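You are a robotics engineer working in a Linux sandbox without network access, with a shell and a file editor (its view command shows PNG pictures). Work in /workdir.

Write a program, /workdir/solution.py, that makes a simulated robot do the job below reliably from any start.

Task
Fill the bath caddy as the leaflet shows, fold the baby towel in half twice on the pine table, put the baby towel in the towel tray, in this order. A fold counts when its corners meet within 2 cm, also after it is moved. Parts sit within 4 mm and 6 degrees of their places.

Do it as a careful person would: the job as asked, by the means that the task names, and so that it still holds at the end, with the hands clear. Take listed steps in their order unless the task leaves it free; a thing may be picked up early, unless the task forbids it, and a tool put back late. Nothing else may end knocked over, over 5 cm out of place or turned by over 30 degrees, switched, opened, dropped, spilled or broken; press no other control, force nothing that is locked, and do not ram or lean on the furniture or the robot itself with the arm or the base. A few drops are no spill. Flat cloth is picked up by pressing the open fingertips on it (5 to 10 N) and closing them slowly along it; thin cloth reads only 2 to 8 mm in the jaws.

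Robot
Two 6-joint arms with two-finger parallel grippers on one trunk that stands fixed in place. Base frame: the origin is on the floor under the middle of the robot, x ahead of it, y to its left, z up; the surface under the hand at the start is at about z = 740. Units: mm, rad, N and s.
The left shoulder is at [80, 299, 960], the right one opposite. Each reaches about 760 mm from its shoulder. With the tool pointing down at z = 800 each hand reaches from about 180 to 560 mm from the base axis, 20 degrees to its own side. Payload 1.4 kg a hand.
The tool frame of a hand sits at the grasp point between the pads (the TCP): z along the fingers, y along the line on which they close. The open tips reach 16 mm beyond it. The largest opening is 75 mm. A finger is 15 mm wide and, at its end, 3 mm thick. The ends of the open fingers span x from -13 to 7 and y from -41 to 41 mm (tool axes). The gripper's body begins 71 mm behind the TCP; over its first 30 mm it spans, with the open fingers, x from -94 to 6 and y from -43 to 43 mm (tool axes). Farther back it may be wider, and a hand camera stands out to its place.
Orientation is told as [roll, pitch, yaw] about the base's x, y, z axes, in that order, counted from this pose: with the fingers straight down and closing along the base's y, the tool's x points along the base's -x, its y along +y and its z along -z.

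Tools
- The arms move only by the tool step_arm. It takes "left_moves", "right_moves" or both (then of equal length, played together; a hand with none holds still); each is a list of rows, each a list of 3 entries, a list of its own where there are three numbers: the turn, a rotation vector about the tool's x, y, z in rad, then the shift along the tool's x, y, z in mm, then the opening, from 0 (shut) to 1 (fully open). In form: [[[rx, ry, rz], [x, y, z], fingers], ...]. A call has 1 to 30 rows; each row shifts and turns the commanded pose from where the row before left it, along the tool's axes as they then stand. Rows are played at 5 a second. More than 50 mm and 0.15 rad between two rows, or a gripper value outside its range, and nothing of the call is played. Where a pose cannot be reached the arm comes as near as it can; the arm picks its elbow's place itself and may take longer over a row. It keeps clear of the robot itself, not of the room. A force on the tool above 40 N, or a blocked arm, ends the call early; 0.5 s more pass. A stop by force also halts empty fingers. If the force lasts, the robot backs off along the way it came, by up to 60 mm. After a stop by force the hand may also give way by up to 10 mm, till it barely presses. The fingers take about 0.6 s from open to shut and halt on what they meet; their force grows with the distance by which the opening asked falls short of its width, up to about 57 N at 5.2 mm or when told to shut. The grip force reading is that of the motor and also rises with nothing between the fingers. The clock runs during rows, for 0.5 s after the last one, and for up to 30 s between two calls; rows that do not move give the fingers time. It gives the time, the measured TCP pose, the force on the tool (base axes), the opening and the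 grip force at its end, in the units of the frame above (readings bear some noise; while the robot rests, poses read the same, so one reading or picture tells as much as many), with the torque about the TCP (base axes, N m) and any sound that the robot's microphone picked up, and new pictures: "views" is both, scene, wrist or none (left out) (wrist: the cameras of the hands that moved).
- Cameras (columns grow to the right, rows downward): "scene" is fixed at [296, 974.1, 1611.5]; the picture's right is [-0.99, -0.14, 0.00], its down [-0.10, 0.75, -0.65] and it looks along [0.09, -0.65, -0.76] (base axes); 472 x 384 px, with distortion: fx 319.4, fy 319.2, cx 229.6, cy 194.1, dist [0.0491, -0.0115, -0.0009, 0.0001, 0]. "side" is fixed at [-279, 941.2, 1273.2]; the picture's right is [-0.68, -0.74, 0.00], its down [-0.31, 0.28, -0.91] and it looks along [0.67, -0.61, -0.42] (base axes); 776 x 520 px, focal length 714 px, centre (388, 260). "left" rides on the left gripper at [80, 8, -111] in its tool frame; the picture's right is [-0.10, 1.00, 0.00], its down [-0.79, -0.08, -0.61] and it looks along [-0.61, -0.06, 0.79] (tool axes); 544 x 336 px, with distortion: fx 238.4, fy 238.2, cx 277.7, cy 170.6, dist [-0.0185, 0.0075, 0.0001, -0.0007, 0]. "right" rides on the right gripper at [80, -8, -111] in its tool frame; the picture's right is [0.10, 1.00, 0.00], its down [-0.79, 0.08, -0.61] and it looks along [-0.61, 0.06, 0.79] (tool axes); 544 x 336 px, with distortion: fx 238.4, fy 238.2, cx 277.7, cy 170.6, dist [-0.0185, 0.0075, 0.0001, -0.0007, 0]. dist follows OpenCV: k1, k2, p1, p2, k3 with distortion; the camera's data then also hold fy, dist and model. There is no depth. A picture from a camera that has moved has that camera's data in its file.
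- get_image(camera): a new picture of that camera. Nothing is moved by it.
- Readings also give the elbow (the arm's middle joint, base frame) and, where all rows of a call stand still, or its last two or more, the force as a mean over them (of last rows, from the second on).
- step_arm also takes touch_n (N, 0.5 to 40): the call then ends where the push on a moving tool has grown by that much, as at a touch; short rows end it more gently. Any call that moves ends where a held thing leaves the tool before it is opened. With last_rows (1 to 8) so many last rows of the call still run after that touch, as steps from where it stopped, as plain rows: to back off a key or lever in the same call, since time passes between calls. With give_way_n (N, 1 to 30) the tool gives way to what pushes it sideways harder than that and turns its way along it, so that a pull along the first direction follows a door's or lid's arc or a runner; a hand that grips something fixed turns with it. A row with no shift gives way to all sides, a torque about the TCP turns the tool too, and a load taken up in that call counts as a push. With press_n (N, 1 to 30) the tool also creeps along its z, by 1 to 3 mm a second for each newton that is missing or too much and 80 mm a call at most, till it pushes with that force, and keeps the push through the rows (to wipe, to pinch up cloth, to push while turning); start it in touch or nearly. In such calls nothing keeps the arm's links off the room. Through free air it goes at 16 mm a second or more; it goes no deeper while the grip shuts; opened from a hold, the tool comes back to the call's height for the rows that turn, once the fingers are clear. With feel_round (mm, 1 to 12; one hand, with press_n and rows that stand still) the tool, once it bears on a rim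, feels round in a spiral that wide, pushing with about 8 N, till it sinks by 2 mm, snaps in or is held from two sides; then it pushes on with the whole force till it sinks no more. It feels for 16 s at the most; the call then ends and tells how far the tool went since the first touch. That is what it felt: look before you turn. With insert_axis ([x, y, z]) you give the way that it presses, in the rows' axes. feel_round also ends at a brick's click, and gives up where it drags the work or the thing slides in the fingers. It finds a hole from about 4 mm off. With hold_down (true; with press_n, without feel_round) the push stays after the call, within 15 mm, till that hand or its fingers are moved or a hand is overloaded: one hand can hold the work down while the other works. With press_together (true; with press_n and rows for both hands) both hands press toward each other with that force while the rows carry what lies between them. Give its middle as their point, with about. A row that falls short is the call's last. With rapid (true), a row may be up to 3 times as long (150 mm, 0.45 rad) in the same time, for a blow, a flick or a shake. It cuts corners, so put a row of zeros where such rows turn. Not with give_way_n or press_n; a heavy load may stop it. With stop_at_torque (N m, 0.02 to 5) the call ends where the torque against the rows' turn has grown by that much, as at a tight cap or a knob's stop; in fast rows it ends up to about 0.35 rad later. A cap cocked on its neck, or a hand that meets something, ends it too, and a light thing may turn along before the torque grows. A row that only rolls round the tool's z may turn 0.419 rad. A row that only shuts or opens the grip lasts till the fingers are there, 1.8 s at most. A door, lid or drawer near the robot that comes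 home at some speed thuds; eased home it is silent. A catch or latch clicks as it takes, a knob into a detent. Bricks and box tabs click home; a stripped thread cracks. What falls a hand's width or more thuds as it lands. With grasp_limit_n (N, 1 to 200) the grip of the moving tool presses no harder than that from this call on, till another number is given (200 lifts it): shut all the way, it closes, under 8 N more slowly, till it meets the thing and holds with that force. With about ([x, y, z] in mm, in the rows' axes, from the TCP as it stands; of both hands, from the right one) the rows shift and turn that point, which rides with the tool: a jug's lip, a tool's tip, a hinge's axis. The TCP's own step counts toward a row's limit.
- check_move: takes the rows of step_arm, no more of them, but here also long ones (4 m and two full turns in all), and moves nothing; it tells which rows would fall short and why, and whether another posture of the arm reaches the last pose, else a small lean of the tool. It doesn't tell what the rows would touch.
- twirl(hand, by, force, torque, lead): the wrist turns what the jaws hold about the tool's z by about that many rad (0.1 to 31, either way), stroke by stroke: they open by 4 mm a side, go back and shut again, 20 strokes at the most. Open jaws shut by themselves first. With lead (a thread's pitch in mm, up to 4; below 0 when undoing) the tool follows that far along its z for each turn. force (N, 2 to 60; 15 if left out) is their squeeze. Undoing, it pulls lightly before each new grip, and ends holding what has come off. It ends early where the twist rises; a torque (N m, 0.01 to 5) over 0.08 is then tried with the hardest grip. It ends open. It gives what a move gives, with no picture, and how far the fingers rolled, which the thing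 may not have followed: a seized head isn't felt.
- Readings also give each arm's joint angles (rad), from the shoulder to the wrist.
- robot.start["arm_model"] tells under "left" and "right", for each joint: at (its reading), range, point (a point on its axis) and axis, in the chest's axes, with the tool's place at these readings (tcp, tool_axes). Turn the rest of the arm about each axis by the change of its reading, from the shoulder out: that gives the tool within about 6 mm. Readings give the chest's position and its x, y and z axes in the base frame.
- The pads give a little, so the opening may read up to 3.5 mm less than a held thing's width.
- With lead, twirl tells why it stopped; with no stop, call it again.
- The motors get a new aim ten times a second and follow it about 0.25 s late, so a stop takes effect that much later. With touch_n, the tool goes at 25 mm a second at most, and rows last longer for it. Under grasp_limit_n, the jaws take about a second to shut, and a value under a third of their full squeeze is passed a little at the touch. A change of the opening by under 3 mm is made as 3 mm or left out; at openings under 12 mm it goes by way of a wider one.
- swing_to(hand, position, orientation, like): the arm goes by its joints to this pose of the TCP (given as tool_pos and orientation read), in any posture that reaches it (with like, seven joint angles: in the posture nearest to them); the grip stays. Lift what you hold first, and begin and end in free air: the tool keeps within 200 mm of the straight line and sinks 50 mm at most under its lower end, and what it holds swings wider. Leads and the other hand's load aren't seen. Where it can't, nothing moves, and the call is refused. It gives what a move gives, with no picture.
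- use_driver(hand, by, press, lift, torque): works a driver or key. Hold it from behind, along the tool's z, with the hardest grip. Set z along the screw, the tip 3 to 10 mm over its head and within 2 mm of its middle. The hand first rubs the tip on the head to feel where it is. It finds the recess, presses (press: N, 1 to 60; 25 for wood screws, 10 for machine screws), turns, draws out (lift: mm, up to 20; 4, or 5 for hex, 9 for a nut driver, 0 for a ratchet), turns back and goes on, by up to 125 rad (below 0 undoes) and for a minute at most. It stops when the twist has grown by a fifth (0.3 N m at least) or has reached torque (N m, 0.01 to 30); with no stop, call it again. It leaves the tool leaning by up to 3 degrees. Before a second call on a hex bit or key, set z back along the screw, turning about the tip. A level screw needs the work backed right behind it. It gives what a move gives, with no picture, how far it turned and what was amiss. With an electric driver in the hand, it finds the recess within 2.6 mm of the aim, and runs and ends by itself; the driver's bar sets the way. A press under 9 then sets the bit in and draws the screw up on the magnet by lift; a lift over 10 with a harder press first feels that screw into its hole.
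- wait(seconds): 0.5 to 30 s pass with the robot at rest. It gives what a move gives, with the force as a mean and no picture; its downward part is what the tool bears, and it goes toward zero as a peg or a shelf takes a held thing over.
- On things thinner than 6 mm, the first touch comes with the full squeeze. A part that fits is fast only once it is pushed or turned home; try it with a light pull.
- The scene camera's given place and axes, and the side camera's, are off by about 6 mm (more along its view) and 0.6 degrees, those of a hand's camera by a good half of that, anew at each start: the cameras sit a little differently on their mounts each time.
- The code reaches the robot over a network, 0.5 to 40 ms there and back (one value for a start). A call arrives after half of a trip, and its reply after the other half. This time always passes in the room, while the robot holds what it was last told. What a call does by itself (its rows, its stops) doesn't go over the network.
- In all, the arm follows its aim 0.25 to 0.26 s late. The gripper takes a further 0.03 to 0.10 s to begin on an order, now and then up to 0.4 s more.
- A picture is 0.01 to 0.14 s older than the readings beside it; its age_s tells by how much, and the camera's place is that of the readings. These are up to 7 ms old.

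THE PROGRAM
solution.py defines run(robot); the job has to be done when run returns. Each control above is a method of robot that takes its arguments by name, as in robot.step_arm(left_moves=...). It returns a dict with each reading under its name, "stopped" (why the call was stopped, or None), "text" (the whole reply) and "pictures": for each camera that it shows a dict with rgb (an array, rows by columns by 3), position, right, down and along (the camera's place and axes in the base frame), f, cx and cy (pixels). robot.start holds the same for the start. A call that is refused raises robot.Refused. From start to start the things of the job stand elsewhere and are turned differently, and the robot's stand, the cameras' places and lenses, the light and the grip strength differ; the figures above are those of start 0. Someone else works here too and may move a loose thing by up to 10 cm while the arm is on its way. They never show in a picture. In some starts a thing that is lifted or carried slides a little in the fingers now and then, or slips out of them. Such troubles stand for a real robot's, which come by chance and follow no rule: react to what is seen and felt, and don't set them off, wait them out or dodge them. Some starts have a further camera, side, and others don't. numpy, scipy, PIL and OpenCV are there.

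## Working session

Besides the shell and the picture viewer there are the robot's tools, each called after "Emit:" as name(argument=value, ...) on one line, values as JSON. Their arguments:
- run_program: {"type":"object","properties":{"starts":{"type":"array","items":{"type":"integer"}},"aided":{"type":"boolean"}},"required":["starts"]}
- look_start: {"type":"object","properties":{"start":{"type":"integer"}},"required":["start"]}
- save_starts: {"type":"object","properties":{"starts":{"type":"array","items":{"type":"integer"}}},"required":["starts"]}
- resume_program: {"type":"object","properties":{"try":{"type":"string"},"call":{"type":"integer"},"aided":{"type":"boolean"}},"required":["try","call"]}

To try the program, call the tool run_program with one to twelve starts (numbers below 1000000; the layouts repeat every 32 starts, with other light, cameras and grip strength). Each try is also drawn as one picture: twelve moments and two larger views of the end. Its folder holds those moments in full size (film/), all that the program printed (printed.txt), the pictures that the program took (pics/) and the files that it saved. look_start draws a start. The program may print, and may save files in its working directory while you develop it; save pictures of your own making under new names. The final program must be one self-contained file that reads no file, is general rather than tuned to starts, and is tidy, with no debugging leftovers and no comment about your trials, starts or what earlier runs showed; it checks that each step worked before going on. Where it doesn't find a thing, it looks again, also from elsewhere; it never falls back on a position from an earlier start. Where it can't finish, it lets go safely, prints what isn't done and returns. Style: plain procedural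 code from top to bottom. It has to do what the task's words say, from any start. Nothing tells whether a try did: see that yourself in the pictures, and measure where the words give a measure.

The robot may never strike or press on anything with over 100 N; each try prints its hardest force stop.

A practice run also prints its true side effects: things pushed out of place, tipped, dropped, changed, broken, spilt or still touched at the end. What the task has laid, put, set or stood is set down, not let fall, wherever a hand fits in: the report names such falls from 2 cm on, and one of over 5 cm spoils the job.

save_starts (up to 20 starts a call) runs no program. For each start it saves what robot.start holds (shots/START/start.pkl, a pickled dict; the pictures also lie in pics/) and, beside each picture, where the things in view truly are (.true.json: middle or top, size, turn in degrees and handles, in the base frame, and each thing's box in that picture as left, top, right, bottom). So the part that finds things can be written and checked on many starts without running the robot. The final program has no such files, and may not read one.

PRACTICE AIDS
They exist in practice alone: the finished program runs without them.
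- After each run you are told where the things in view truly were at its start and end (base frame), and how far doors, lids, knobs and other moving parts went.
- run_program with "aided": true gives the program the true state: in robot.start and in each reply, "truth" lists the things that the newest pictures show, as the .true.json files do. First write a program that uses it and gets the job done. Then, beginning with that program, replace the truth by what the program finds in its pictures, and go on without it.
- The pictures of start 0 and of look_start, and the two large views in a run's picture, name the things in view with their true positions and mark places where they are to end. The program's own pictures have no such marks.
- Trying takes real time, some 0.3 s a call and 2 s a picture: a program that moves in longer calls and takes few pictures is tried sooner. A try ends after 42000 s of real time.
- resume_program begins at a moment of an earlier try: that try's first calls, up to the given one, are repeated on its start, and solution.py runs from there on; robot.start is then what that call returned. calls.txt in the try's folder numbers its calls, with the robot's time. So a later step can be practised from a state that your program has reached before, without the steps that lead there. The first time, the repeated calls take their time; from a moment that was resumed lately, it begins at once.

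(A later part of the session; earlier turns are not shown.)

```bash
cd /workdir && cat src/p0_head.py src/p1_arm.py src/p1b_solids.py
```

```text
"""Fill the bath caddy, fold the baby towel twice and lay it in the towel tray.

Both arms are first calibrated on the caddy with their hand cameras. After that every
thing is measured in a picture just before it is gripped, in the hand, and in its place.
Units are mm and rad, in the base frame.
"""
from types import SimpleNamespace as Record

import cv2
import numpy as np
from scipy.optimize import least_squares
from scipy.spatial.transform import Rotation

TABLE = 740.0
UP = np.array([0.0, 0.0, 1.0])


class Trouble(Exception):
    """A step did not work out; the text says why."""


# ---------------------------------------------------------------- kinematics

DOWNWARD = np.diag([-1.0, 1.0, -1.0])
WRIST_TO_TCP = np.array([44.0, 0.0, 166.3])
FOREARM = np.hypot(60.0, 245.0)
JOINT_LOW = np.array([-1.9, -1.535, 0.035, -1.535, -1.535, -2.059])
JOINT_HIGH = np.array([1.9, 2.059, 3.054, 1.535, 1.535, 2.059])


def rot_x(a):
    c, s = np.cos(a), np.sin(a)
    return np.array([[1, 0, 0], [0, c, -s], [0, s, c]])


def rot_y(a):
    c, s = np.cos(a), np.sin(a)
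    return np.array([[c, 0, s], [0, 1, 0], [-s, 0, c]])


def rot_z(a):
    c, s = np.cos(a), np.sin(a)
    return np.array([[c, -s, 0], [s, c, 0], [0, 0, 1]])


def rot(vector):
    return cv2.Rodrigues(np.array(vector, float))[0]


def rot_vector(R):
    return Rotation.from_matrix(R).as_rotvec()


def unit(vector):
    return vector / np.linalg.norm(vector)


def wrap(a, period=2 * np.pi):
    return (a + period / 2) % period - period / 2


def yaw_of(R):
    return np.arctan2(R[1, 0], R[0, 0])


def compose(a, b):
    return a[0] + a[1] @ b[0], a[1] @ b[1]


def invert(pose):
    return -pose[1].T @ pose[0], pose[1].T


def placed(points, pose):
    return points @ pose[1].T + pose[0]


def tool_axes(yaw, lean=0.0):
    """Fingers closing level, across the direction yaw, with their tips leaning toward it."""
    return rot_z(yaw) @ rot_y(-lean) @ DOWNWARD


def shoulder(arm):
    return np.array([60.0, 300.0 * arm.side, 960.0]) + arm.shift


def heading(arm, point):
    return np.arctan2(point[1] - 300.0 * arm.side, point[0] - 60.0)


def chain(arm, q):
    """The tool's pose, and a point on and the direction of each joint's axis."""
    base = rot_z(q[0])
    upper = base @ rot_y(q[1])
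    fore = upper @ rot_y(q[2])
    hand = fore @ rot_y(q[3])
    R = hand @ rot_x(q[4]) @ rot_z(q[5])
    points = shoulder(arm) + np.cumsum(
        [np.zeros(3), base[:, 0] * 20, upper[:, 2] * 264, fore @ [-60, 0, 245], hand[:, 2] * 74, np.zeros(3)], 0)
    axes = np.array([UP, base[:, 1], base[:, 1], base[:, 1], hand[:, 0], R[:, 2]])
    return points[5] + R @ WRIST_TO_TCP, R, points, axes


def forward(arm, q):
    return chain(arm, q)[:2]


def inverse(arm, p, R):
    """Joint angles for a tool pose, or None beyond the arm's length."""
    w = p - R @ WRIST_TO_TCP - shoulder(arm)
    turn = np.arctan2(w[1], w[0])
    M = rot_z(-turn) @ R
    pitch = np.arctan2(M[0, 2], M[2, 2]) % (2 * np.pi)
    N = rot_y(-pitch) @ M
    u, v = np.hypot(w[0], w[1]) - 20 - 74 * np.sin(pitch), w[2] - 74 * np.cos(pitch)
    c = (u * u + v * v - 264 ** 2 - FOREARM ** 2) / (2 * 264 * FOREARM)
    if abs(c) > 1:
        return None
    bend = np.arccos(c)
    q1 = np.arctan2(u, v) - np.arctan2(FOREARM * np.sin(bend), 264 + FOREARM * np.cos(bend))
    q2 = bend + np.arctan2(60, 245)
    return np.array([turn, q1, q2, pitch - q1 - q2, np.arctan2(-N[1, 2], N[2, 2]), np.arctan2(-N[0, 1], N[0, 0])])


def motors_for(arm, p, R):
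    """Motor angles that bring the calibrated tool to a pose, or None."""
    q = inverse(arm, np.asarray(p, float), R)
    return None if q is None else q - arm.offsets


def slack(q):
    """How far a posture is from the ends of the joints and from the stretched elbow."""
    if q is None:
        return -1.0
    return min((q - JOINT_LOW).min(), (JOINT_HIGH - q).min(), (q[2] - 0.42) / 2)


def reaches(arm, p, R, margin=0.04):
    return slack(motors_for(arm, p, R)) > margin


# -------------------------------------------------------------------- motion
# A joint sticks until its command leads it by a certain angle. That lead is added
# to the commands, and trimmed from the readings wherever the arm stops in free air.

GEAR_PLAY = np.array([0.35, 0.06, 0.025, 0.06, 0.1, 0.12])
PLAY_ENDS = np.array([0.008, 0.04, 0.03, 0.03, 0.03, 0.03])
RUN_IN = np.array([0.005, 0.008, 0.008, 0.008, 0.008, 0.008])
ROW_UNITS = np.repeat([np.radians(0.01), 0.1], 3)


def read_pose(reply, hand):
    R = Rotation.from_euler("xyz", reply[hand + "_orientation"]).as_matrix() @ DOWNWARD
    return np.array(reply[hand + "_tool_pos"], float), R


def take_readings(arm, reply):
    p, R = read_pose(reply, arm.hand)
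    q = inverse(arm, p + arm.shift, R)
    arm.q = arm.q if q is None else q
    arm.width = reply[arm.hand + "_gripper_width"]


def new_arm(robot, hand):
    arm = Record(robot=robot, hand=hand, side=1 if hand == "left" else -1, grip=1.0, q=None,
                 offsets=np.zeros(6), shift=np.zeros(3), trim=np.zeros((2, 6)), remainder=np.zeros(6))
    take_readings(arm, robot.start)
    arm.command = arm.q.copy()
    p, R = read_pose(robot.start, hand)
    view = view_of(robot.start["pictures"][hand])
    arm.mount = arm.given_mount = (R.T @ (view.p - p), R.T @ view.R)
    return arm


def gear_angles(arm):
    """The motor angles less the play that the motors' pull takes up."""
    return arm.q - GEAR_PLAY * np.clip(arm.command - arm.q, -PLAY_ENDS, PLAY_ENDS)


def tool_pose(arm):
    return forward(arm, gear_angles(arm) + arm.offsets)


def leads(arm, q):
    """The leads at which the joints begin to turn backward (row 0) and forward (row 1)."""
    reach = np.linalg.norm((chain(arm, q)[2][4] - shoulder(arm))[:2])
    band = np.array([6.5, 6 + 0.048 * reach, 16.5, 18, 16, 13]) * 1e-3
    middle = np.array([0, -4, 0, -1, 0, 0]) * 1e-3
    return np.array([middle - band, middle + band]) + arm.trim


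def row_between(arm, a, b, grip):
    """The row from one joint command to another; what its rounding loses is carried over."""
    (pa, Ra), (pb, Rb) = forward(arm, a), forward(arm, b)
    wanted = np.r_[rot_vector(Ra.T @ Rb), Ra.T @ (pb - pa)] + arm.remainder
    row = np.round(wanted / ROW_UNITS) * ROW_UNITS
    arm.remainder = wanted - row
    return [row[:3].tolist(), row[3:].tolist(), float(grip)]


def regain_command(arm, reply):
    """After a stop the command is unknown: set it to the pose that the arm has."""
    arm.command, arm.remainder = arm.q.copy(), np.zeros(6)
    try:
        take_readings(arm, arm.robot.swing_to(hand=arm.hand, position=reply[arm.hand + "_tool_pos"], like=reply[arm.hand + "_joint angles"],
                                              orientation=reply[arm.hand + "_orientation"]))
    except arm.robot.Refused:
        pass


def play(tracks, **options):
    """Send joint commands. A track is (arm, commands, openings); all are equally long."""
    arms = [track[0] for track in tracks]
    rows, sent = [], [[arm.command for arm in arms]]
    for k in range(len(tracks[0][1])):
        starts, goals = sent[-1], [np.clip(track[1][k], JOINT_LOW + 0.002, JOINT_HIGH - 0.002) for track in tracks]
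        parts = 1
        for arm, a, b in zip(arms, starts, goals):
            (pa, Ra), (pb, Rb) = forward(arm, a), forward(arm, b)
            parts = max(parts, int(np.linalg.norm(pb - pa) / 44) + 1, int(np.linalg.norm(rot_vector(Ra.T @ Rb)) / 0.13) + 1)
        for n in range(parts):
            sent.append([a + (b - a) * (n + 1) / parts for a, b in zip(starts, goals)])
            rows.append([row_between(arm, a, b, track[2][k]) for arm, a, b, track in zip(arms, sent[-2], sent[-1], tracks)])
    for first in range(0, len(rows), 30):
        last = min(first + 30, len(rows))
        reply = arms[0].robot.step_arm(**{arm.hand + "_moves": [row[i] for row in rows[first:last]]
                                          for i, arm in enumerate(arms)}, **options)
        for i, arm in enumerate(arms):
            take_readings(arm, reply)
            arm.command, arm.grip = sent[last][i], rows[last - 1][i][2]
        if reply["stopped"]:
            for arm in arms:
                regain_command(arm, reply)
            raise Trouble(str(reply["stopped"]))
    return reply


def with_leads(arm, postures):
    """Commands that make the joints follow a list of postures, and each joint's last run in one direction."""
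    lead, at, run, commands = arm.command - arm.q, arm.q.copy(), np.zeros(6), []
    for q in postures:
        step = np.where(np.abs(q - at) > 0.0012, q - at, 0)
        backward, onward = leads(arm, q)
        lead = np.where(step > 0, onward, np.where(step < 0, backward, lead))
        run = np.where(run * step < 0, step, run + step)
        at = at + step
        commands.append(at + lead)
    return commands, run


def follow(*tracks, rest=1, learn=0.15, **options):
    """Run (arm, postures) tracks together and come to rest; learn is 0 where the tool may touch something."""
    plans = [(arm, *with_leads(arm, postures)) for arm, postures in tracks]
    reply = play([(arm, commands + commands[-1:] * rest, [arm.grip] * (len(commands) + rest))
                  for arm, commands, _ in plans], **options)
    for (arm, postures), (_, _, run) in zip(tracks, plans):
        for j in np.flatnonzero(np.abs(run) > 0.003):
            arm.trim[int(run[j] > 0), j] += learn * np.clip(postures[-1][j] - arm.q[j], -0.02, 0.02)
        arm.trim = arm.trim.clip(-0.03, 0.03)
    return reply


def line(arm, start, end, step, about=np.zeros(3), count=None):
    """Postures on the straight way between two tool poses; about is the tool's point that goes straight."""
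    (pa, Ra), (pb, Rb) = start, end
    a, b = pa + Ra @ about, np.asarray(pb, float) + Rb @ about
    turn = rot_vector(Ra.T @ Rb)
    count = count or int(max(np.linalg.norm(b - a) / step, np.linalg.norm(turn) / (step * 0.004))) + 1
    postures = []
    for k in range(1, count + 1):
        R = Ra @ rot(turn * k / count)
        postures.append(motors_for(arm, a + (b - a) * k / count - R @ about, R))
    if min(slack(q) for q in postures) < -0.03:
        raise Trouble("a pose is out of reach")
    return postures


def run_in(arm, p, R, back, rows=4):
    """Postures that come to a pose from p + back so that every joint ends turning one known way."""
    goal, start = motors_for(arm, p, R), motors_for(arm, p + back, R)
    if goal is None or start is None:
        raise Trouble("a pose is out of reach")
    way = np.where(np.abs(goal - start) > 0.002, np.sign(goal - start), np.where(goal >= arm.q, 1, -1))
    span = way * np.maximum(np.abs(goal - start), RUN_IN)
    return [goal - span * k / rows for k in (rows, *range(rows, -1, -1))]


def move(arm, p, R, back=None, within=2.0, tries=4, step=30.0, about=np.zeros(3)):
    """Go straight to a pose. With back, arrive from that offset, again and again till the tool's
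    point about is within so many mm. Gives the error left."""
    p = np.asarray(p, float)
    if back is None:
        follow((arm, line(arm, tool_pose(arm), (p, R), step, about)))
    for attempt in range(0 if back is None else tries):
        way = line(arm, tool_pose(arm), (p + back, R), step, about)[:-1]
        follow((arm, way + run_in(arm, p, R, back)), learn=0.3)
        error = miss(arm, p, R, about)
        if np.linalg.norm(error - 0.6 * back * (error @ back) / (back @ back)) < within:
            break
    return miss(arm, p, R, about)


def miss(arm, p, R, about=np.zeros(3)):
    """The way from where the tool's point about is to where a pose puts it."""
    at, axes = tool_pose(arm)
    return p - at + (R - axes) @ about


def joint_line(start, goal, step=0.09):
    count = int(np.abs(goal - start).max() / step) + 1
    return [start + (goal - start) * (k + 1) / count for k in range(count)]


def swing(arm, goal):
    """Go by the joints to a posture."""
    follow((arm, joint_line(arm.q, goal)), rest=3, learn=0.15)


def set_fingers(arm, opening, rows=1, **options):
    """Go to an opening in mm, evenly over so many rows."""
    grips = np.linspace(min(arm.grip, max(arm.width, opening) / 75), opening / 75, rows + 1)[1:].clip(0, 1)
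    return play([(arm, [arm.command] * (rows + 1), [*grips, grips[-1]])], **options)


# -------------------------------------------------------------------- solids
# A solid is a rounded box: the x and y of its middle, its half length and width,
# its corner radius, its foot and its top.

def gather(bodies):
    """The solids of (pose, solids) pairs as arrays."""
    rows = [(p + R @ [x, y, (foot + top) / 2], R, (length, width, (top - foot) / 2), radius)
            for (p, R), solids in bodies for x, y, length, width, radius, foot, top in solids]
    return Record(**dict(zip(("middles", "axes", "halves", "radii"), map(np.array, zip(*rows)))))


def clearance(spheres, solids):
    """The least gap between any sphere and any solid."""
    over = np.abs((spheres[None, :, :3] - solids.middles[:, None]) @ solids.axes) - solids.halves[:, None]
    x, y, z = over[..., 0] + solids.radii[:, None], over[..., 1] + solids.radii[:, None], over[..., 2]
    side = np.hypot(x.clip(0), y.clip(0)) + np.minimum(np.maximum(x, y), 0) - solids.radii[:, None]
    return (np.hypot(side.clip(0), z.clip(0)) + np.minimum(np.maximum(side, z), 0) - spheres[:, 3]).min()


def screened(eye, points, solids):
    """Which points a solid hides from an eye."""
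    if solids is None:
        return np.zeros(len(points), bool)
    start, way = (eye - solids.middles)[:, None] @ solids.axes, (points - eye) @ solids.axes + 1e-9
    a, b = (-solids.halves[:, None] - start) / way, (solids.halves[:, None] - start) / way
    enter, leave = np.minimum(a, b).max(2), np.maximum(a, b).min(2)
    return ((enter < leave) & (enter < 1) & (enter > 0)).any(0)
```

```bash
cd /workdir && cat src/p2_cam.py src/p3_see.py
```

```text
# ------------------------------------------------------------------- cameras

def view_of(picture):
    u, _, vt = np.linalg.svd(np.array([picture["right"], picture["down"], picture["along"]], float).T)
    return Record(rgb=np.ascontiguousarray(picture["rgb"]), p=np.array(picture["position"], float), R=u @ vt,
                  focal=np.array([picture["f"], picture.get("fy", picture["f"])], float),
                  centre=np.array([picture["cx"], picture["cy"]], float),
                  dist=np.array(picture.get("dist", np.zeros(5)), float),
                  hidden=np.zeros(picture["rgb"].shape[:2], bool))


def project(view, points, pose=None):
    """Pixels of points; those behind or far beside the camera land far outside the picture."""
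    p, R = pose or (view.p, view.R)
    local = (np.reshape(points, (-1, 3)) - p) @ R
    depth = np.maximum(local[:, 2], 1.0)
    x, y = local[:, 0] / depth, local[:, 1] / depth
    k1, k2, p1, p2 = view.dist[:4]
    r2 = np.minimum(x * x + y * y, 2.5)
    k = 1 + k1 * r2 + k2 * r2 * r2
    xy = np.c_[x * (k + 2 * p1 * y.clip(-2, 2) + 2 * p2 * x.clip(-2, 2)) + p2 * r2,
               y * (k + 2 * p1 * y.clip(-2, 2) + 2 * p2 * x.clip(-2, 2)) + p1 * r2]
    return xy.clip(-30, 30) * view.focal + view.centre


def on_level(view, pixels, z):
    """Where the rays through pixels meet the height z."""
    K = np.array([[view.focal[0], 0, view.centre[0]], [0, view.focal[1], view.centre[1]], [0, 0, 1]])
    xy = cv2.undistortPoints(np.reshape(pixels, (-1, 1, 2)).astype(float), K, view.dist)[:, 0]
    rays = np.c_[xy, np.ones(len(xy))] @ view.R.T
    return view.p + rays * ((z - view.p[2]) / np.minimum(rays[:, 2], -0.02))[:, None]


def sample(image, pixels):
    """Values of a float image between its pixels."""
    grid = np.reshape(pixels, (len(pixels), -1, 2)).astype(np.float32)
    values = cv2.remap(image, grid[..., 0], grid[..., 1], cv2.INTER_LINEAR, borderMode=cv2.BORDER_REPLICATE)
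    return values.reshape(np.shape(pixels)[:-1] + image.shape[2:])


def in_sight(view, pixels, border=3):
    height, width = view.hidden.shape
    col, row = np.moveaxis(np.asarray(pixels), -1, 0)
    inside = (col >= border) & (col < width - border) & (row >= border) & (row < height - border)
    return inside & ~view.hidden[row.clip(0, height - 1).astype(int), col.clip(0, width - 1).astype(int)]


def from_above(view, image, centre, size, z, scale):
    """The image as a map of the level z (rows along y, columns along x), and where that is in sight."""
    x, y = np.meshgrid(*(centre[k] + (np.arange(int(size[k] / scale)) - (int(size[k] / scale) - 1) / 2) * scale for k in (0, 1)))
    pixels = project(view, np.stack([x, y, np.full_like(x, z)], -1)).reshape(*x.shape, 2)
    return sample(image, pixels), in_sight(view, pixels, 1)


def gripper_mask(rgb):
    """The pixels of the black gripper, which reaches into the picture from below."""
    soft = cv2.GaussianBlur(rgb, (5, 5), 0).astype(np.float32)
    light, spread = soft.max(2), soft.max(2) - soft.min(2)
    limit = 0.42 * np.percentile(light[:len(light) // 2], 70)
    dark = cv2.morphologyEx(((light < limit) & (spread < 0.45 * limit)).astype(np.uint8), cv2.MORPH_OPEN, np.ones((3, 3)))
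    labels = cv2.connectedComponents(dark)[1]
    counts = np.bincount(labels[-30:, labels.shape[1] // 3:-labels.shape[1] // 3].ravel(), minlength=2)
    return cv2.dilate((labels == counts[1:].argmax() + 1).astype(np.uint8), np.ones((7, 7))) > 0


def look(arm):
    """A new picture of the hand's camera, with its calibrated pose."""
    take_readings(arm, arm.robot.wait(seconds=0.5))
    view = view_of(arm.robot.get_image(camera=arm.hand)["pictures"][arm.hand])
    view.angles, view.tool = gear_angles(arm), tool_pose(arm)
    view.p, view.R = view.tool[0] + view.tool[1] @ arm.mount[0], view.tool[1] @ arm.mount[1]
    view.hidden = gripper_mask(view.rgb)
    return balance(view)


def shifted(pose, change):
    """A pose moved by change: a shift, and a turn in mrad about its own origin."""
    return pose[0] + change[:3], rot(np.multiply(change[3:6], 1e-3)) @ pose[1]


def robust_step(J, residuals, scale, prior, prior_offset, worth=1.0):
    """The Gauss-Newton step under a Cauchy loss, and its information matrix."""
    step = np.zeros(J.shape[1])
    for _ in range(6):
        weights = worth / (1 + ((residuals + J @ step) / scale) ** 2) / scale ** 2
        information = J.T @ (J * weights[:, None])
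        step = -np.linalg.solve(information + prior, J.T @ (weights * residuals) + prior @ prior_offset)
    return step, information


def strongest(profiles, offsets):
    """The place and height of each profile's peak; the height is 0 where it lies at an end."""
    best = profiles.argmax(1)
    k, i = best.clip(1, len(offsets) - 2), np.arange(len(best))
    a, b, c = profiles[i, k - 1], profiles[i, k], profiles[i, k + 1]
    place = offsets[k] + (offsets[1] - offsets[0]) * np.clip((a - c) / (2 * (a - 2 * b + c) - 1e-6), -1, 1)
    return place, np.where(best == k, b, 0)


# ----------------------------------------------------------------- the caddy
# Its frame: the middle of its foot, x toward the small holes, y toward the bottles' row.

CADDY_HOLES = [(-101, 40, 21), (-45, 40, 19.5), (11, 40, 18), (67, 40, 16), (116, 37, 7.25), (116, -35, 8.25)]


def caddy_edges():
    """Points on the caddy's upper edges, the way to their bright side, and the walls that must face away."""
    points, bright, wall = [], [], []
    for x, y, radius in CADDY_HOLES:
        for a in np.linspace(0, 2 * np.pi, 24 if radius > 10 else 14, endpoint=False):
            points.append([x + radius * np.cos(a), y + radius * np.sin(a), 40])
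            bright.append([np.cos(a), np.sin(a), 0])
            wall.append(0)
    for a, b, z, toward, low in [((-133, 71), (133, 71), 40, (0, -1), 0), ((133, -71), (133, 71), 40, (-1, 0), 0),
                                 ((-133, 9), (-133, 71), 40, (1, 0), 0), ((99, -71), (133, -71), 40, (0, 1), 0),
                                 ((-123, 9), (91, 9), 40, (0, 1), 0), ((99, -71), (99, 9), 40, (1, 0), 0),
                                 ((-133, -70.5), (91, -70.5), 33, (0, 1), 1), ((-132.7, -70), (-132.7, -3), 33, (1, 0), 1)]:
        for t in np.linspace(0.06, 0.94, int(np.hypot(*np.subtract(a, b)) / 6.5)):
            points.append([*np.add(np.multiply(a, 1 - t), np.multiply(b, t)), z])
            bright.append([*toward, 0])
            wall.append(low)
    return np.array(points, float), np.array(bright, float), np.array(wall, bool)


CADDY_EDGES = caddy_edges()


def fit_caddy(view, pose, spread, searches, screens=None):
    """Fit the caddy's edges from a guess of its pose, whose six errors are about spread (mm, mrad).
    Gives the pose, the share of the edges in sight that agree, their number and the fit's information."""
    points, bright, low_wall = CADDY_EDGES
    image = cv2.GaussianBlur(view.rgb.min(2).astype(np.float32), (0, 0), 0.7)
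    prior = np.diag(np.r_[1 / np.square(spread), 6.0])
    change = np.zeros(7)
    for search in searches:
        p, R = shifted(pose, change)
        world, toward = points @ R.T + p, bright @ R.T
        pixels = project(view, world)
        along = project(view, world + 0.2 * np.cross(toward, R[:, 2])) - pixels
        along /= np.linalg.norm(along, axis=1)[:, None] + 1e-9
        normal = np.c_[-along[:, 1], along[:, 0]]
        normal *= np.sign(((project(view, world + 0.2 * toward) - pixels) * normal).sum(1))[:, None]
        offsets = np.arange(-search - 1, search + 1.01, 0.25)
        spots = pixels[:, None] + offsets[:, None] * normal[:, None]
        profiles = sum(sample(image, spots + k * along[:, None]) for k in (-1, 0, 1)) / 3
        found, contrast = strongest(profiles[:, 8:] - profiles[:, :-8], offsets[4:-4])
        seen = in_sight(view, pixels, 5) & ~screened(view.p, world, screens) & (~low_wall | (((view.p - world) * toward).sum(1) > 0))
        good = seen & (contrast > 12)
        if good.sum() < 25:
            return pose, 0.0, 0, np.zeros((6, 6))
        columns = [((project(view, points[good] @ Rk.T + pk) - pixels[good]) * normal[good]).sum(1) / 0.05
                   for pk, Rk in (shifted(pose, change + 0.05 * e) for e in np.eye(7)[:6])]
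        J = np.column_stack(columns + [np.ones(good.sum())])
        step, information = robust_step(J, change[6] - found[good], max(search / 4, 0.4), prior, change)
        residuals = change[6] - found[good] + J @ step
        change += step
    information = information[:6, :6] - np.outer(information[:6, 6], information[6, :6]) / (information[6, 6] + 6)
    agree = int((np.abs(residuals) < 0.7).sum())
    return shifted(pose, change), agree / seen.sum(), agree, information


def caddy_candidates(view, centre, size, yaws):
    """Poses at which a map of the picture looks like the caddy's top, best first."""
    white = cv2.GaussianBlur(view.rgb.min(2).astype(np.float32), (0, 0), 0.8)
    chart, seen = from_above(view, white, centre, size, TABLE + 40, 3.0)
    if seen.sum() < 2000:
        return []
    chart = np.where(seen, np.maximum(chart, 0.8 * np.median(chart[seen])), np.median(chart[seen])).astype(np.float32)
    found = []
    for yaw in yaws:
        def corners(points):
            return np.int32((np.array(points) @ rot_z(yaw)[:2, :2].T / 3 + 55) * 16)
        template = np.zeros((111, 111), np.float32)
        cv2.fillPoly(template, [corners([(-133, 71), (133, 71), (133, -71), (-133, -71)])], 0.6, shift=4)
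        cv2.fillPoly(template, [corners([(-133, 71), (133, 71), (133, -71), (99, -71), (99, 9), (-133, 9)])], 1, shift=4)
        for x, y, radius in CADDY_HOLES:
            cv2.circle(template, corners([(x, y)])[0].tolist(), int(radius * 16 / 3), 0, -1, shift=4)
        _, score, _, (col, row) = cv2.minMaxLoc(cv2.matchTemplate(chart, cv2.GaussianBlur(template, (0, 0), 1), cv2.TM_CCOEFF_NORMED))
        xy = centre[:2] + (np.array([col, row]) + 55 - (np.array(chart.shape[::-1]) - 1) / 2) * 3
        found.append((score, (np.r_[xy, TABLE], rot_z(yaw))))
    return [pose for score, pose in sorted(found, key=lambda item: -item[0]) if score > 0.3]


def search_caddy(view, centre, size, yaws, spread):
    """The best fit of the caddy within a part of the table, or None."""
    fits = [fit_caddy(view, pose, spread, (12, 9, 6, 6, 4, 3, 2, 2)) for pose in caddy_candidates(view, centre, size, yaws)[:5]]
    fits = [fit for fit in fits if fit[1] > 0.6 and fit[2] > 110]
    return max(fits, key=lambda fit: fit[2]) if fits else None


# --------------------------------------------------------------- calibration

def solve_calibration(arm, shots, caddy, caddy_spread):
    """Set the joint offsets, the shoulder's shift and the camera's mount that best explain the
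    caddy's fits in shots. Gives the caddy's pose."""
    arm.shift = np.zeros(3)
    working = [inverse(arm, shoulder(arm) + [x, 0, -150], tool_axes(0, 0.1)) for x in (300, 400)]

    def unpack(x):
        mount = (arm.given_mount[0] + x[9:12], rot(x[12:15] * 1e-3) @ arm.given_mount[1])
        return x[:6] * 1e-3, x[6:9], mount, shifted(caddy, [x[15], x[16], 0, 0, 0, x[17]])

    def residuals(x):
        offsets, shift, mount, (p, R) = unpack(x)
        out = [x[:6] / [15, 12, 15, 80, 50, 50], shift / 25, x[9:12] / 3.5, x[12:15] / 6.5, x[15:] / caddy_spread]
        out += [(forward(arm, q + offsets)[0] + shift - forward(arm, q)[0]) / 7 for q in working]
        for view, (seen_p, seen_R), weight in shots:
            tool_p, tool_R = forward(arm, view.angles + offsets)
            turn = tool_R @ mount[1] @ view.R.T
            miss = tool_p + shift + tool_R @ mount[0] + turn @ (seen_p - view.p) - p
            out.append(weight @ np.r_[miss, 1e3 * rot_vector(turn @ seen_R @ R.T)])
        return np.concatenate(out)

    arm.offsets, arm.shift, arm.mount, caddy = unpack(least_squares(residuals, np.zeros(18), loss="soft_l1", f_scale=2.0).x)
    return caddy


def calibration_postures(arm, caddy, count):
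    """Postures, as unlike each other as can be, from which the hand's camera sees the caddy."""
    random, found = np.random.default_rng(0), []
    nearest = max(230, np.linalg.norm((caddy[0] - shoulder(arm))[:2]) - 400)
    for _ in range(3000):
        turn = heading(arm, caddy[0])
        R = rot_z(turn) @ rot_y(-random.uniform(-0.1, 0.9)) @ rot_x(random.uniform(-0.35, 0.35)) @ tool_axes(random.uniform(-1.3, 1.3))
        p = caddy[0] + 30 * UP - R @ (random.uniform(nearest, nearest + 180) * np.array([-0.3, 0, 0.95]) + arm.mount[0])
        q = motors_for(arm, p, R)
        camera = p + R @ arm.mount[0]
        if (slack(q) > 0.08 and 1.2 < q[2] < 2.3 and min(p[2], camera[2] - 20) > 925 and 230 < p[0] < caddy[0][0] + 30
                and camera[0] > 190 and (p[1] > 150 if arm.side > 0 else p[1] < 260)):
            found.append(q)
    chosen = [arm.q]
    while found and len(chosen) <= count:
        gaps = np.linalg.norm((np.array(found)[:, None] - chosen) * [2, 1.5, 1, 1, 1.5, 0.6], axis=2).min(1)
        chosen.append(found.pop(gaps.argmax()))
    ordered = [chosen.pop(0)]
    while chosen:
        ordered.append(chosen.pop(int(np.argmin([np.abs(q - ordered[-1]).max() for q in chosen]))))
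    return ordered[1:]


def calibrate(arm, caddy, caddy_spread, count):
    """Calibrate the arm from several pictures of the caddy. Gives the caddy's pose."""
    shots, guess = [], caddy
    for q in calibration_postures(arm, caddy, count + 4):
        swing(arm, q)
        view = look(arm)
        fit = fit_caddy(view, guess, [10, 10, 10, 30, 30, 30], (10, 6, 4, 2, 2)) if len(shots) > 1 else None
        if fit is None or fit[1] < 0.7 or fit[2] < 110:
            fit = search_caddy(view, guess[0], (560, 560), yaw_of(guess[1]) + np.radians([-8, -4, 0, 4, 8]), [30, 30, 25, 90, 90, 90])
        if fit is not None:
            doubt = np.linalg.inv(fit[3] + 1e-6 * np.eye(6)) + np.diag(np.square([0.5, 0.5, 0.4, 1.5, 1.5, 1.5]))
            shots.append((view, fit[0], np.linalg.cholesky(np.linalg.inv(doubt)).T))
            guess = solve_calibration(arm, shots, caddy, caddy_spread)
        if len(shots) == count:
            break
    if len(shots) < 3:
        raise Trouble("the " + arm.hand + " hand's camera did not see the caddy well enough")
    return guess


def find_caddy(arm):
    """Look for the caddy from above, from one place after another."""
    for x, y in [(400, 350), (450, 250), (450, 480), (330, 350), (500, 350)]:
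        swing(arm, motors_for(arm, [x, y, 1000], tool_axes(0, 0.1 + max(x - 420, 0) * 0.003)))
        fit = search_caddy(look(arm), np.array([500, y]), (760, 860), np.radians(np.arange(0, 360, 6)), [30, 30, 25, 90, 90, 90])
        if fit is not None:
            return np.r_[fit[0][0][:2], TABLE], rot_z(yaw_of(fit[0][1]))
    raise Trouble("the caddy was not found")


# ------------------------------------------------------------ seeing things
# A thing is a list of convex parts, each with its corner points and its colours.

WOOD = np.float32([0.8, 0.675, 0.49])
HUES = {"yellow": (49, 9, 0.62), "orange": (21, 9, 0.66), "red": (0, 9, 0.52), "pink": (341, 11, 0.34),
        "lilac": (295, 50, 0.14), "blue": (216, 11, 0.42), "sky": (196, 14, 0.25), "teal": (176, 16, 0.45),
        "green": (108, 24, 0.42), "beech": (32, 7, 0.47), "pine": (35, 9, 0.24)}


def ramp(values, middle, width):
    return np.clip((values - middle) / width + 0.5, 0, 1)


def balance(view):
    """Give the view its picture with the light and the colour cast taken out, judged by the table's wood."""
    soft = cv2.GaussianBlur(view.rgb.astype(np.float32), (0, 0), 0.6) / 255
    hue, saturation, value = cv2.split(cv2.cvtColor(soft, cv2.COLOR_RGB2HSV))
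    wood = (hue > 22) & (hue < 48) & (saturation > 0.25) & (saturation < 0.62) & (value > 0.25) & ~view.hidden
    wood &= value > 0.8 * np.percentile(value[wood], 60) if wood.sum() > 500 else False
    view.image = soft * (WOOD / np.median(soft[wood], 0) if wood.any() else 1)
    view.hsv, view.maps = cv2.split(cv2.cvtColor(view.image, cv2.COLOR_RGB2HSV)), {}
    return view


def colour_map(view, colours):
    """How much each pixel has the first of some colours; the others count half."""
    if colours not in view.maps:
        hue, saturation, value = view.hsv
        if " " in colours:
            first, other = colours.split(" ", 1)
            chart = np.maximum(colour_map(view, first), 0.5 * colour_map(view, other))
        elif colours == "white":
            chart = ramp(-saturation, -0.2, 0.1) * ramp(value, 0.42, 0.15)
        else:
            middle, width, least = HUES[colours]
            chart = ramp(-np.abs(wrap(hue - middle, 360)), -width, 6) * ramp(saturation, least, 0.12) * ramp(value, 0.14, 0.08)
        view.maps[colours] = chart.astype(np.float32)
    return view.maps[colours]


def turned(*rings, sides=28):
    """The corner points of a turned shape with these (height, radius) rings."""
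    angles = np.linspace(0, 2 * np.pi, sides, endpoint=False)
    return np.array([[r * np.cos(a), r * np.sin(a), z] for z, r in rings for a in angles]) * [1.003, 1.003, 1]


def oval(centre, radii):
    angles = np.linspace(-np.pi / 2, np.pi / 2, 11)
    return turned(*zip(np.sin(angles), np.cos(angles)), sides=20) * 1.005 * np.array(radii) + centre


def block(length, width, *rings):
    """The corner points of a box with these (height, corner radius, inset) rings."""
    return np.array([[np.sign(np.cos(a)) * (length / 2 - r) + (r - inset) * np.cos(a),
                      np.sign(np.sin(a)) * (width / 2 - r) + (r - inset) * np.sin(a), z]
                     for z, r, inset in rings
                     for a in (np.arange(4)[:, None] * np.pi / 2 + np.linspace(0.01, np.pi / 2 - 0.01, 5)).ravel()])


def plate(length, width, height):
    return np.array([[x * length / 2, y * width / 2, z] for x in (-1, 1) for y in (-1, 1) for z in (0, height)])


def facing(view, parts, pose):
    """The parts, a plate as those of its faces that are not seen from behind or so slantwise that they shine."""
    points, colours = parts[0]
    if len(points) > 8:
        return parts
    eye = placed(view.p, invert(pose))
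    faces = [points[list(face)] for face in ((1, 5, 7, 3), (0, 2, 6, 4), (0, 1, 3, 2), (4, 6, 7, 5), (0, 4, 5, 1), (2, 3, 7, 6))]
    return [(face, colours) for face in faces if unit(face.mean(0) - points.mean(0)) @ unit(eye - face.mean(0)) > 0.13]


def hulls(view, parts, pose):
    """For each part, the corner points that bound it in the picture, and their pixels."""
    found = []
    for points, _ in parts:
        local = (placed(points, pose) - view.p) @ view.R
        order = cv2.convexHull(np.float32(local[:, :2] / np.maximum(local[:, 2:], 1)), returnPoints=False)[:, 0]
        found.append((points[order], project(view, placed(points[order], pose))))
    return found


def silhouette(view, parts, pose, grow=0):
    mask = np.zeros(view.hidden.shape, np.uint8)
    for _, pixels in hulls(view, parts, pose):
        cv2.fillPoly(mask, [np.int32(pixels * 4)], 1, shift=2)
    return cv2.dilate(mask, np.ones((2 * grow + 1, 2 * grow + 1))) > 0


def outline(view, parts, pose, screens):
    """For each part, points along the edges that it shows, their pixels, the way out of it and its colours."""
    parts = facing(view, parts, pose)
    rims = hulls(view, parts, pose)
    depths = [np.linalg.norm(placed(points.mean(0), pose) - view.p) for points, _ in parts]
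    edges = []
    for k, (points, pixels) in enumerate(rims):
        points, pixels = np.vstack([points, points[:1]]), np.vstack([pixels, pixels[:1]])
        run = np.r_[0, np.cumsum(np.linalg.norm(np.diff(pixels, axis=0), axis=1) + 1e-6)]
        at = np.linspace(0, run[-1], int(np.clip(run[-1] / 2.5, 12, 160)), endpoint=False)
        points, before, after = (np.column_stack([np.interp(at + lead, run, axis, period=run[-1]) for axis in points.T])
                                 for lead in (0, -0.7, 0.7))
        pixels = project(view, placed(points, pose))
        along = project(view, placed(after, pose)) - project(view, placed(before, pose))
        outward = along[:, ::-1] * [1, -1] / (np.linalg.norm(along, axis=1)[:, None] + 1e-9)
        keep = in_sight(view, pixels, 4) & ~screened(view.p, placed(points, pose), screens)
        for j, (_, other) in enumerate(rims):
            if j != k and (depths[j] < depths[k] or parts[j][1] == parts[k][1]):
                keep &= np.array([cv2.pointPolygonTest(np.float32(other), spot, True) < -0.8 for spot in pixels.tolist()])
        edges.append((points[keep], pixels[keep], outward[keep], parts[k][1]))
    return edges


def find_edges(view, colours, pixels, outward, search):
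    """How far out from each pixel the picture shows the edge of a part, and how sure that is (0 to 1)."""
    offsets = np.arange(-search - 3, search + 3.01, 0.5)
    spots = pixels[:, None] + offsets[:, None] * outward[:, None]
    along = outward[:, None, ::-1] * [1, -1]
    profiles = sum(sample(view.image, spots + k * along) for k in (-1, 0, 1)) / 3
    change = np.linalg.norm(profiles[:, 7:-3] - profiles[:, 3:-7], axis=2)
    colour = sample(colour_map(view, colours), spots)
    fitting = 0.15 + np.clip(np.maximum(colour[:, :-10], 0.8 * colour[:, 3:-7]) - colour[:, 10:], 0, 0.85)
    worth = np.minimum(change / 0.12, 1) * fitting
    peak = np.zeros(change.shape, bool)
    peak[:, 1:-1] = (change[:, 1:-1] >= change[:, :-2]) & (change[:, 1:-1] > change[:, 2:])
    k = (peak * worth * (1 + change) * (1 - 0.3 * np.abs(offsets[5:-5]) / search)).argmax(1).clip(1, change.shape[1] - 2)
    i = np.arange(len(k))
    a, b, c = change[i, k - 1], change[i, k], change[i, k + 1]
    return offsets[5 + k] + 0.25 * np.clip((a - c) / (a - 2 * b + c - 1e-6), -1, 1), (peak * worth)[i, k]


def freedom(pose, shifts, turns, frame=None):
    """The ways in which a pose may be wrong: so many mm along and mrad about the axes of a frame."""
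    origin, axes = frame or (pose[0], np.eye(3))
    ways = [np.r_[axis * size, 0, 0, 0] for axis, size in zip(axes.T, shifts)]
    return np.array(ways + [size * np.r_[np.cross(axis, pose[0] - origin) * 1e-3, axis] for axis, size in zip(axes.T, turns)]).T


def fit_outline(views, parts, pose, ways, screens, searches=(8, 5, 3, 2, 2)):
    """Fit a thing's outline from a guess of its pose. Gives the pose, the share of the outline
    in sight that the pictures bear out, and the number of points in sight."""
    change = np.zeros(7)
    for search in searches:
        at = shifted(pose, ways @ change[:6])
        rows, gaps, weights, plain = [], [], [], []
        for view in views:
            for points, pixels, outward, colours in outline(view, parts, at, screens):
                if len(points):
                    found, sure = find_edges(view, colours, pixels, outward, search)
                    rows.append(np.column_stack([((project(view, placed(points, shifted(at, 0.05 * e))) - pixels) * outward).sum(1) / 0.05
                                                 for e in np.eye(6)]) @ ways)
                    gaps.append(0.3 * change[6] - found)
                    weights.append(sure)
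                    plain.append(np.full(len(sure), 0.3 if colours == "beech" else 1))
        if sum(map(len, gaps)) < 12:
            return pose, 0.0, 0
        gaps, weights = np.concatenate(gaps), np.concatenate(weights)
        J = np.column_stack([np.vstack(rows), np.full(len(gaps), 0.3)])
        step = robust_step(J, gaps, max(search / 3.5, 0.55), np.eye(7), change, weights / 2)[0]
        change += step
    agree = (np.abs(gaps + J @ step) < 1.1) * np.minimum(weights / 0.4, 1)
    return shifted(pose, ways @ change[:6]), np.average(agree, weights=np.concatenate(plain)), len(agree)
```

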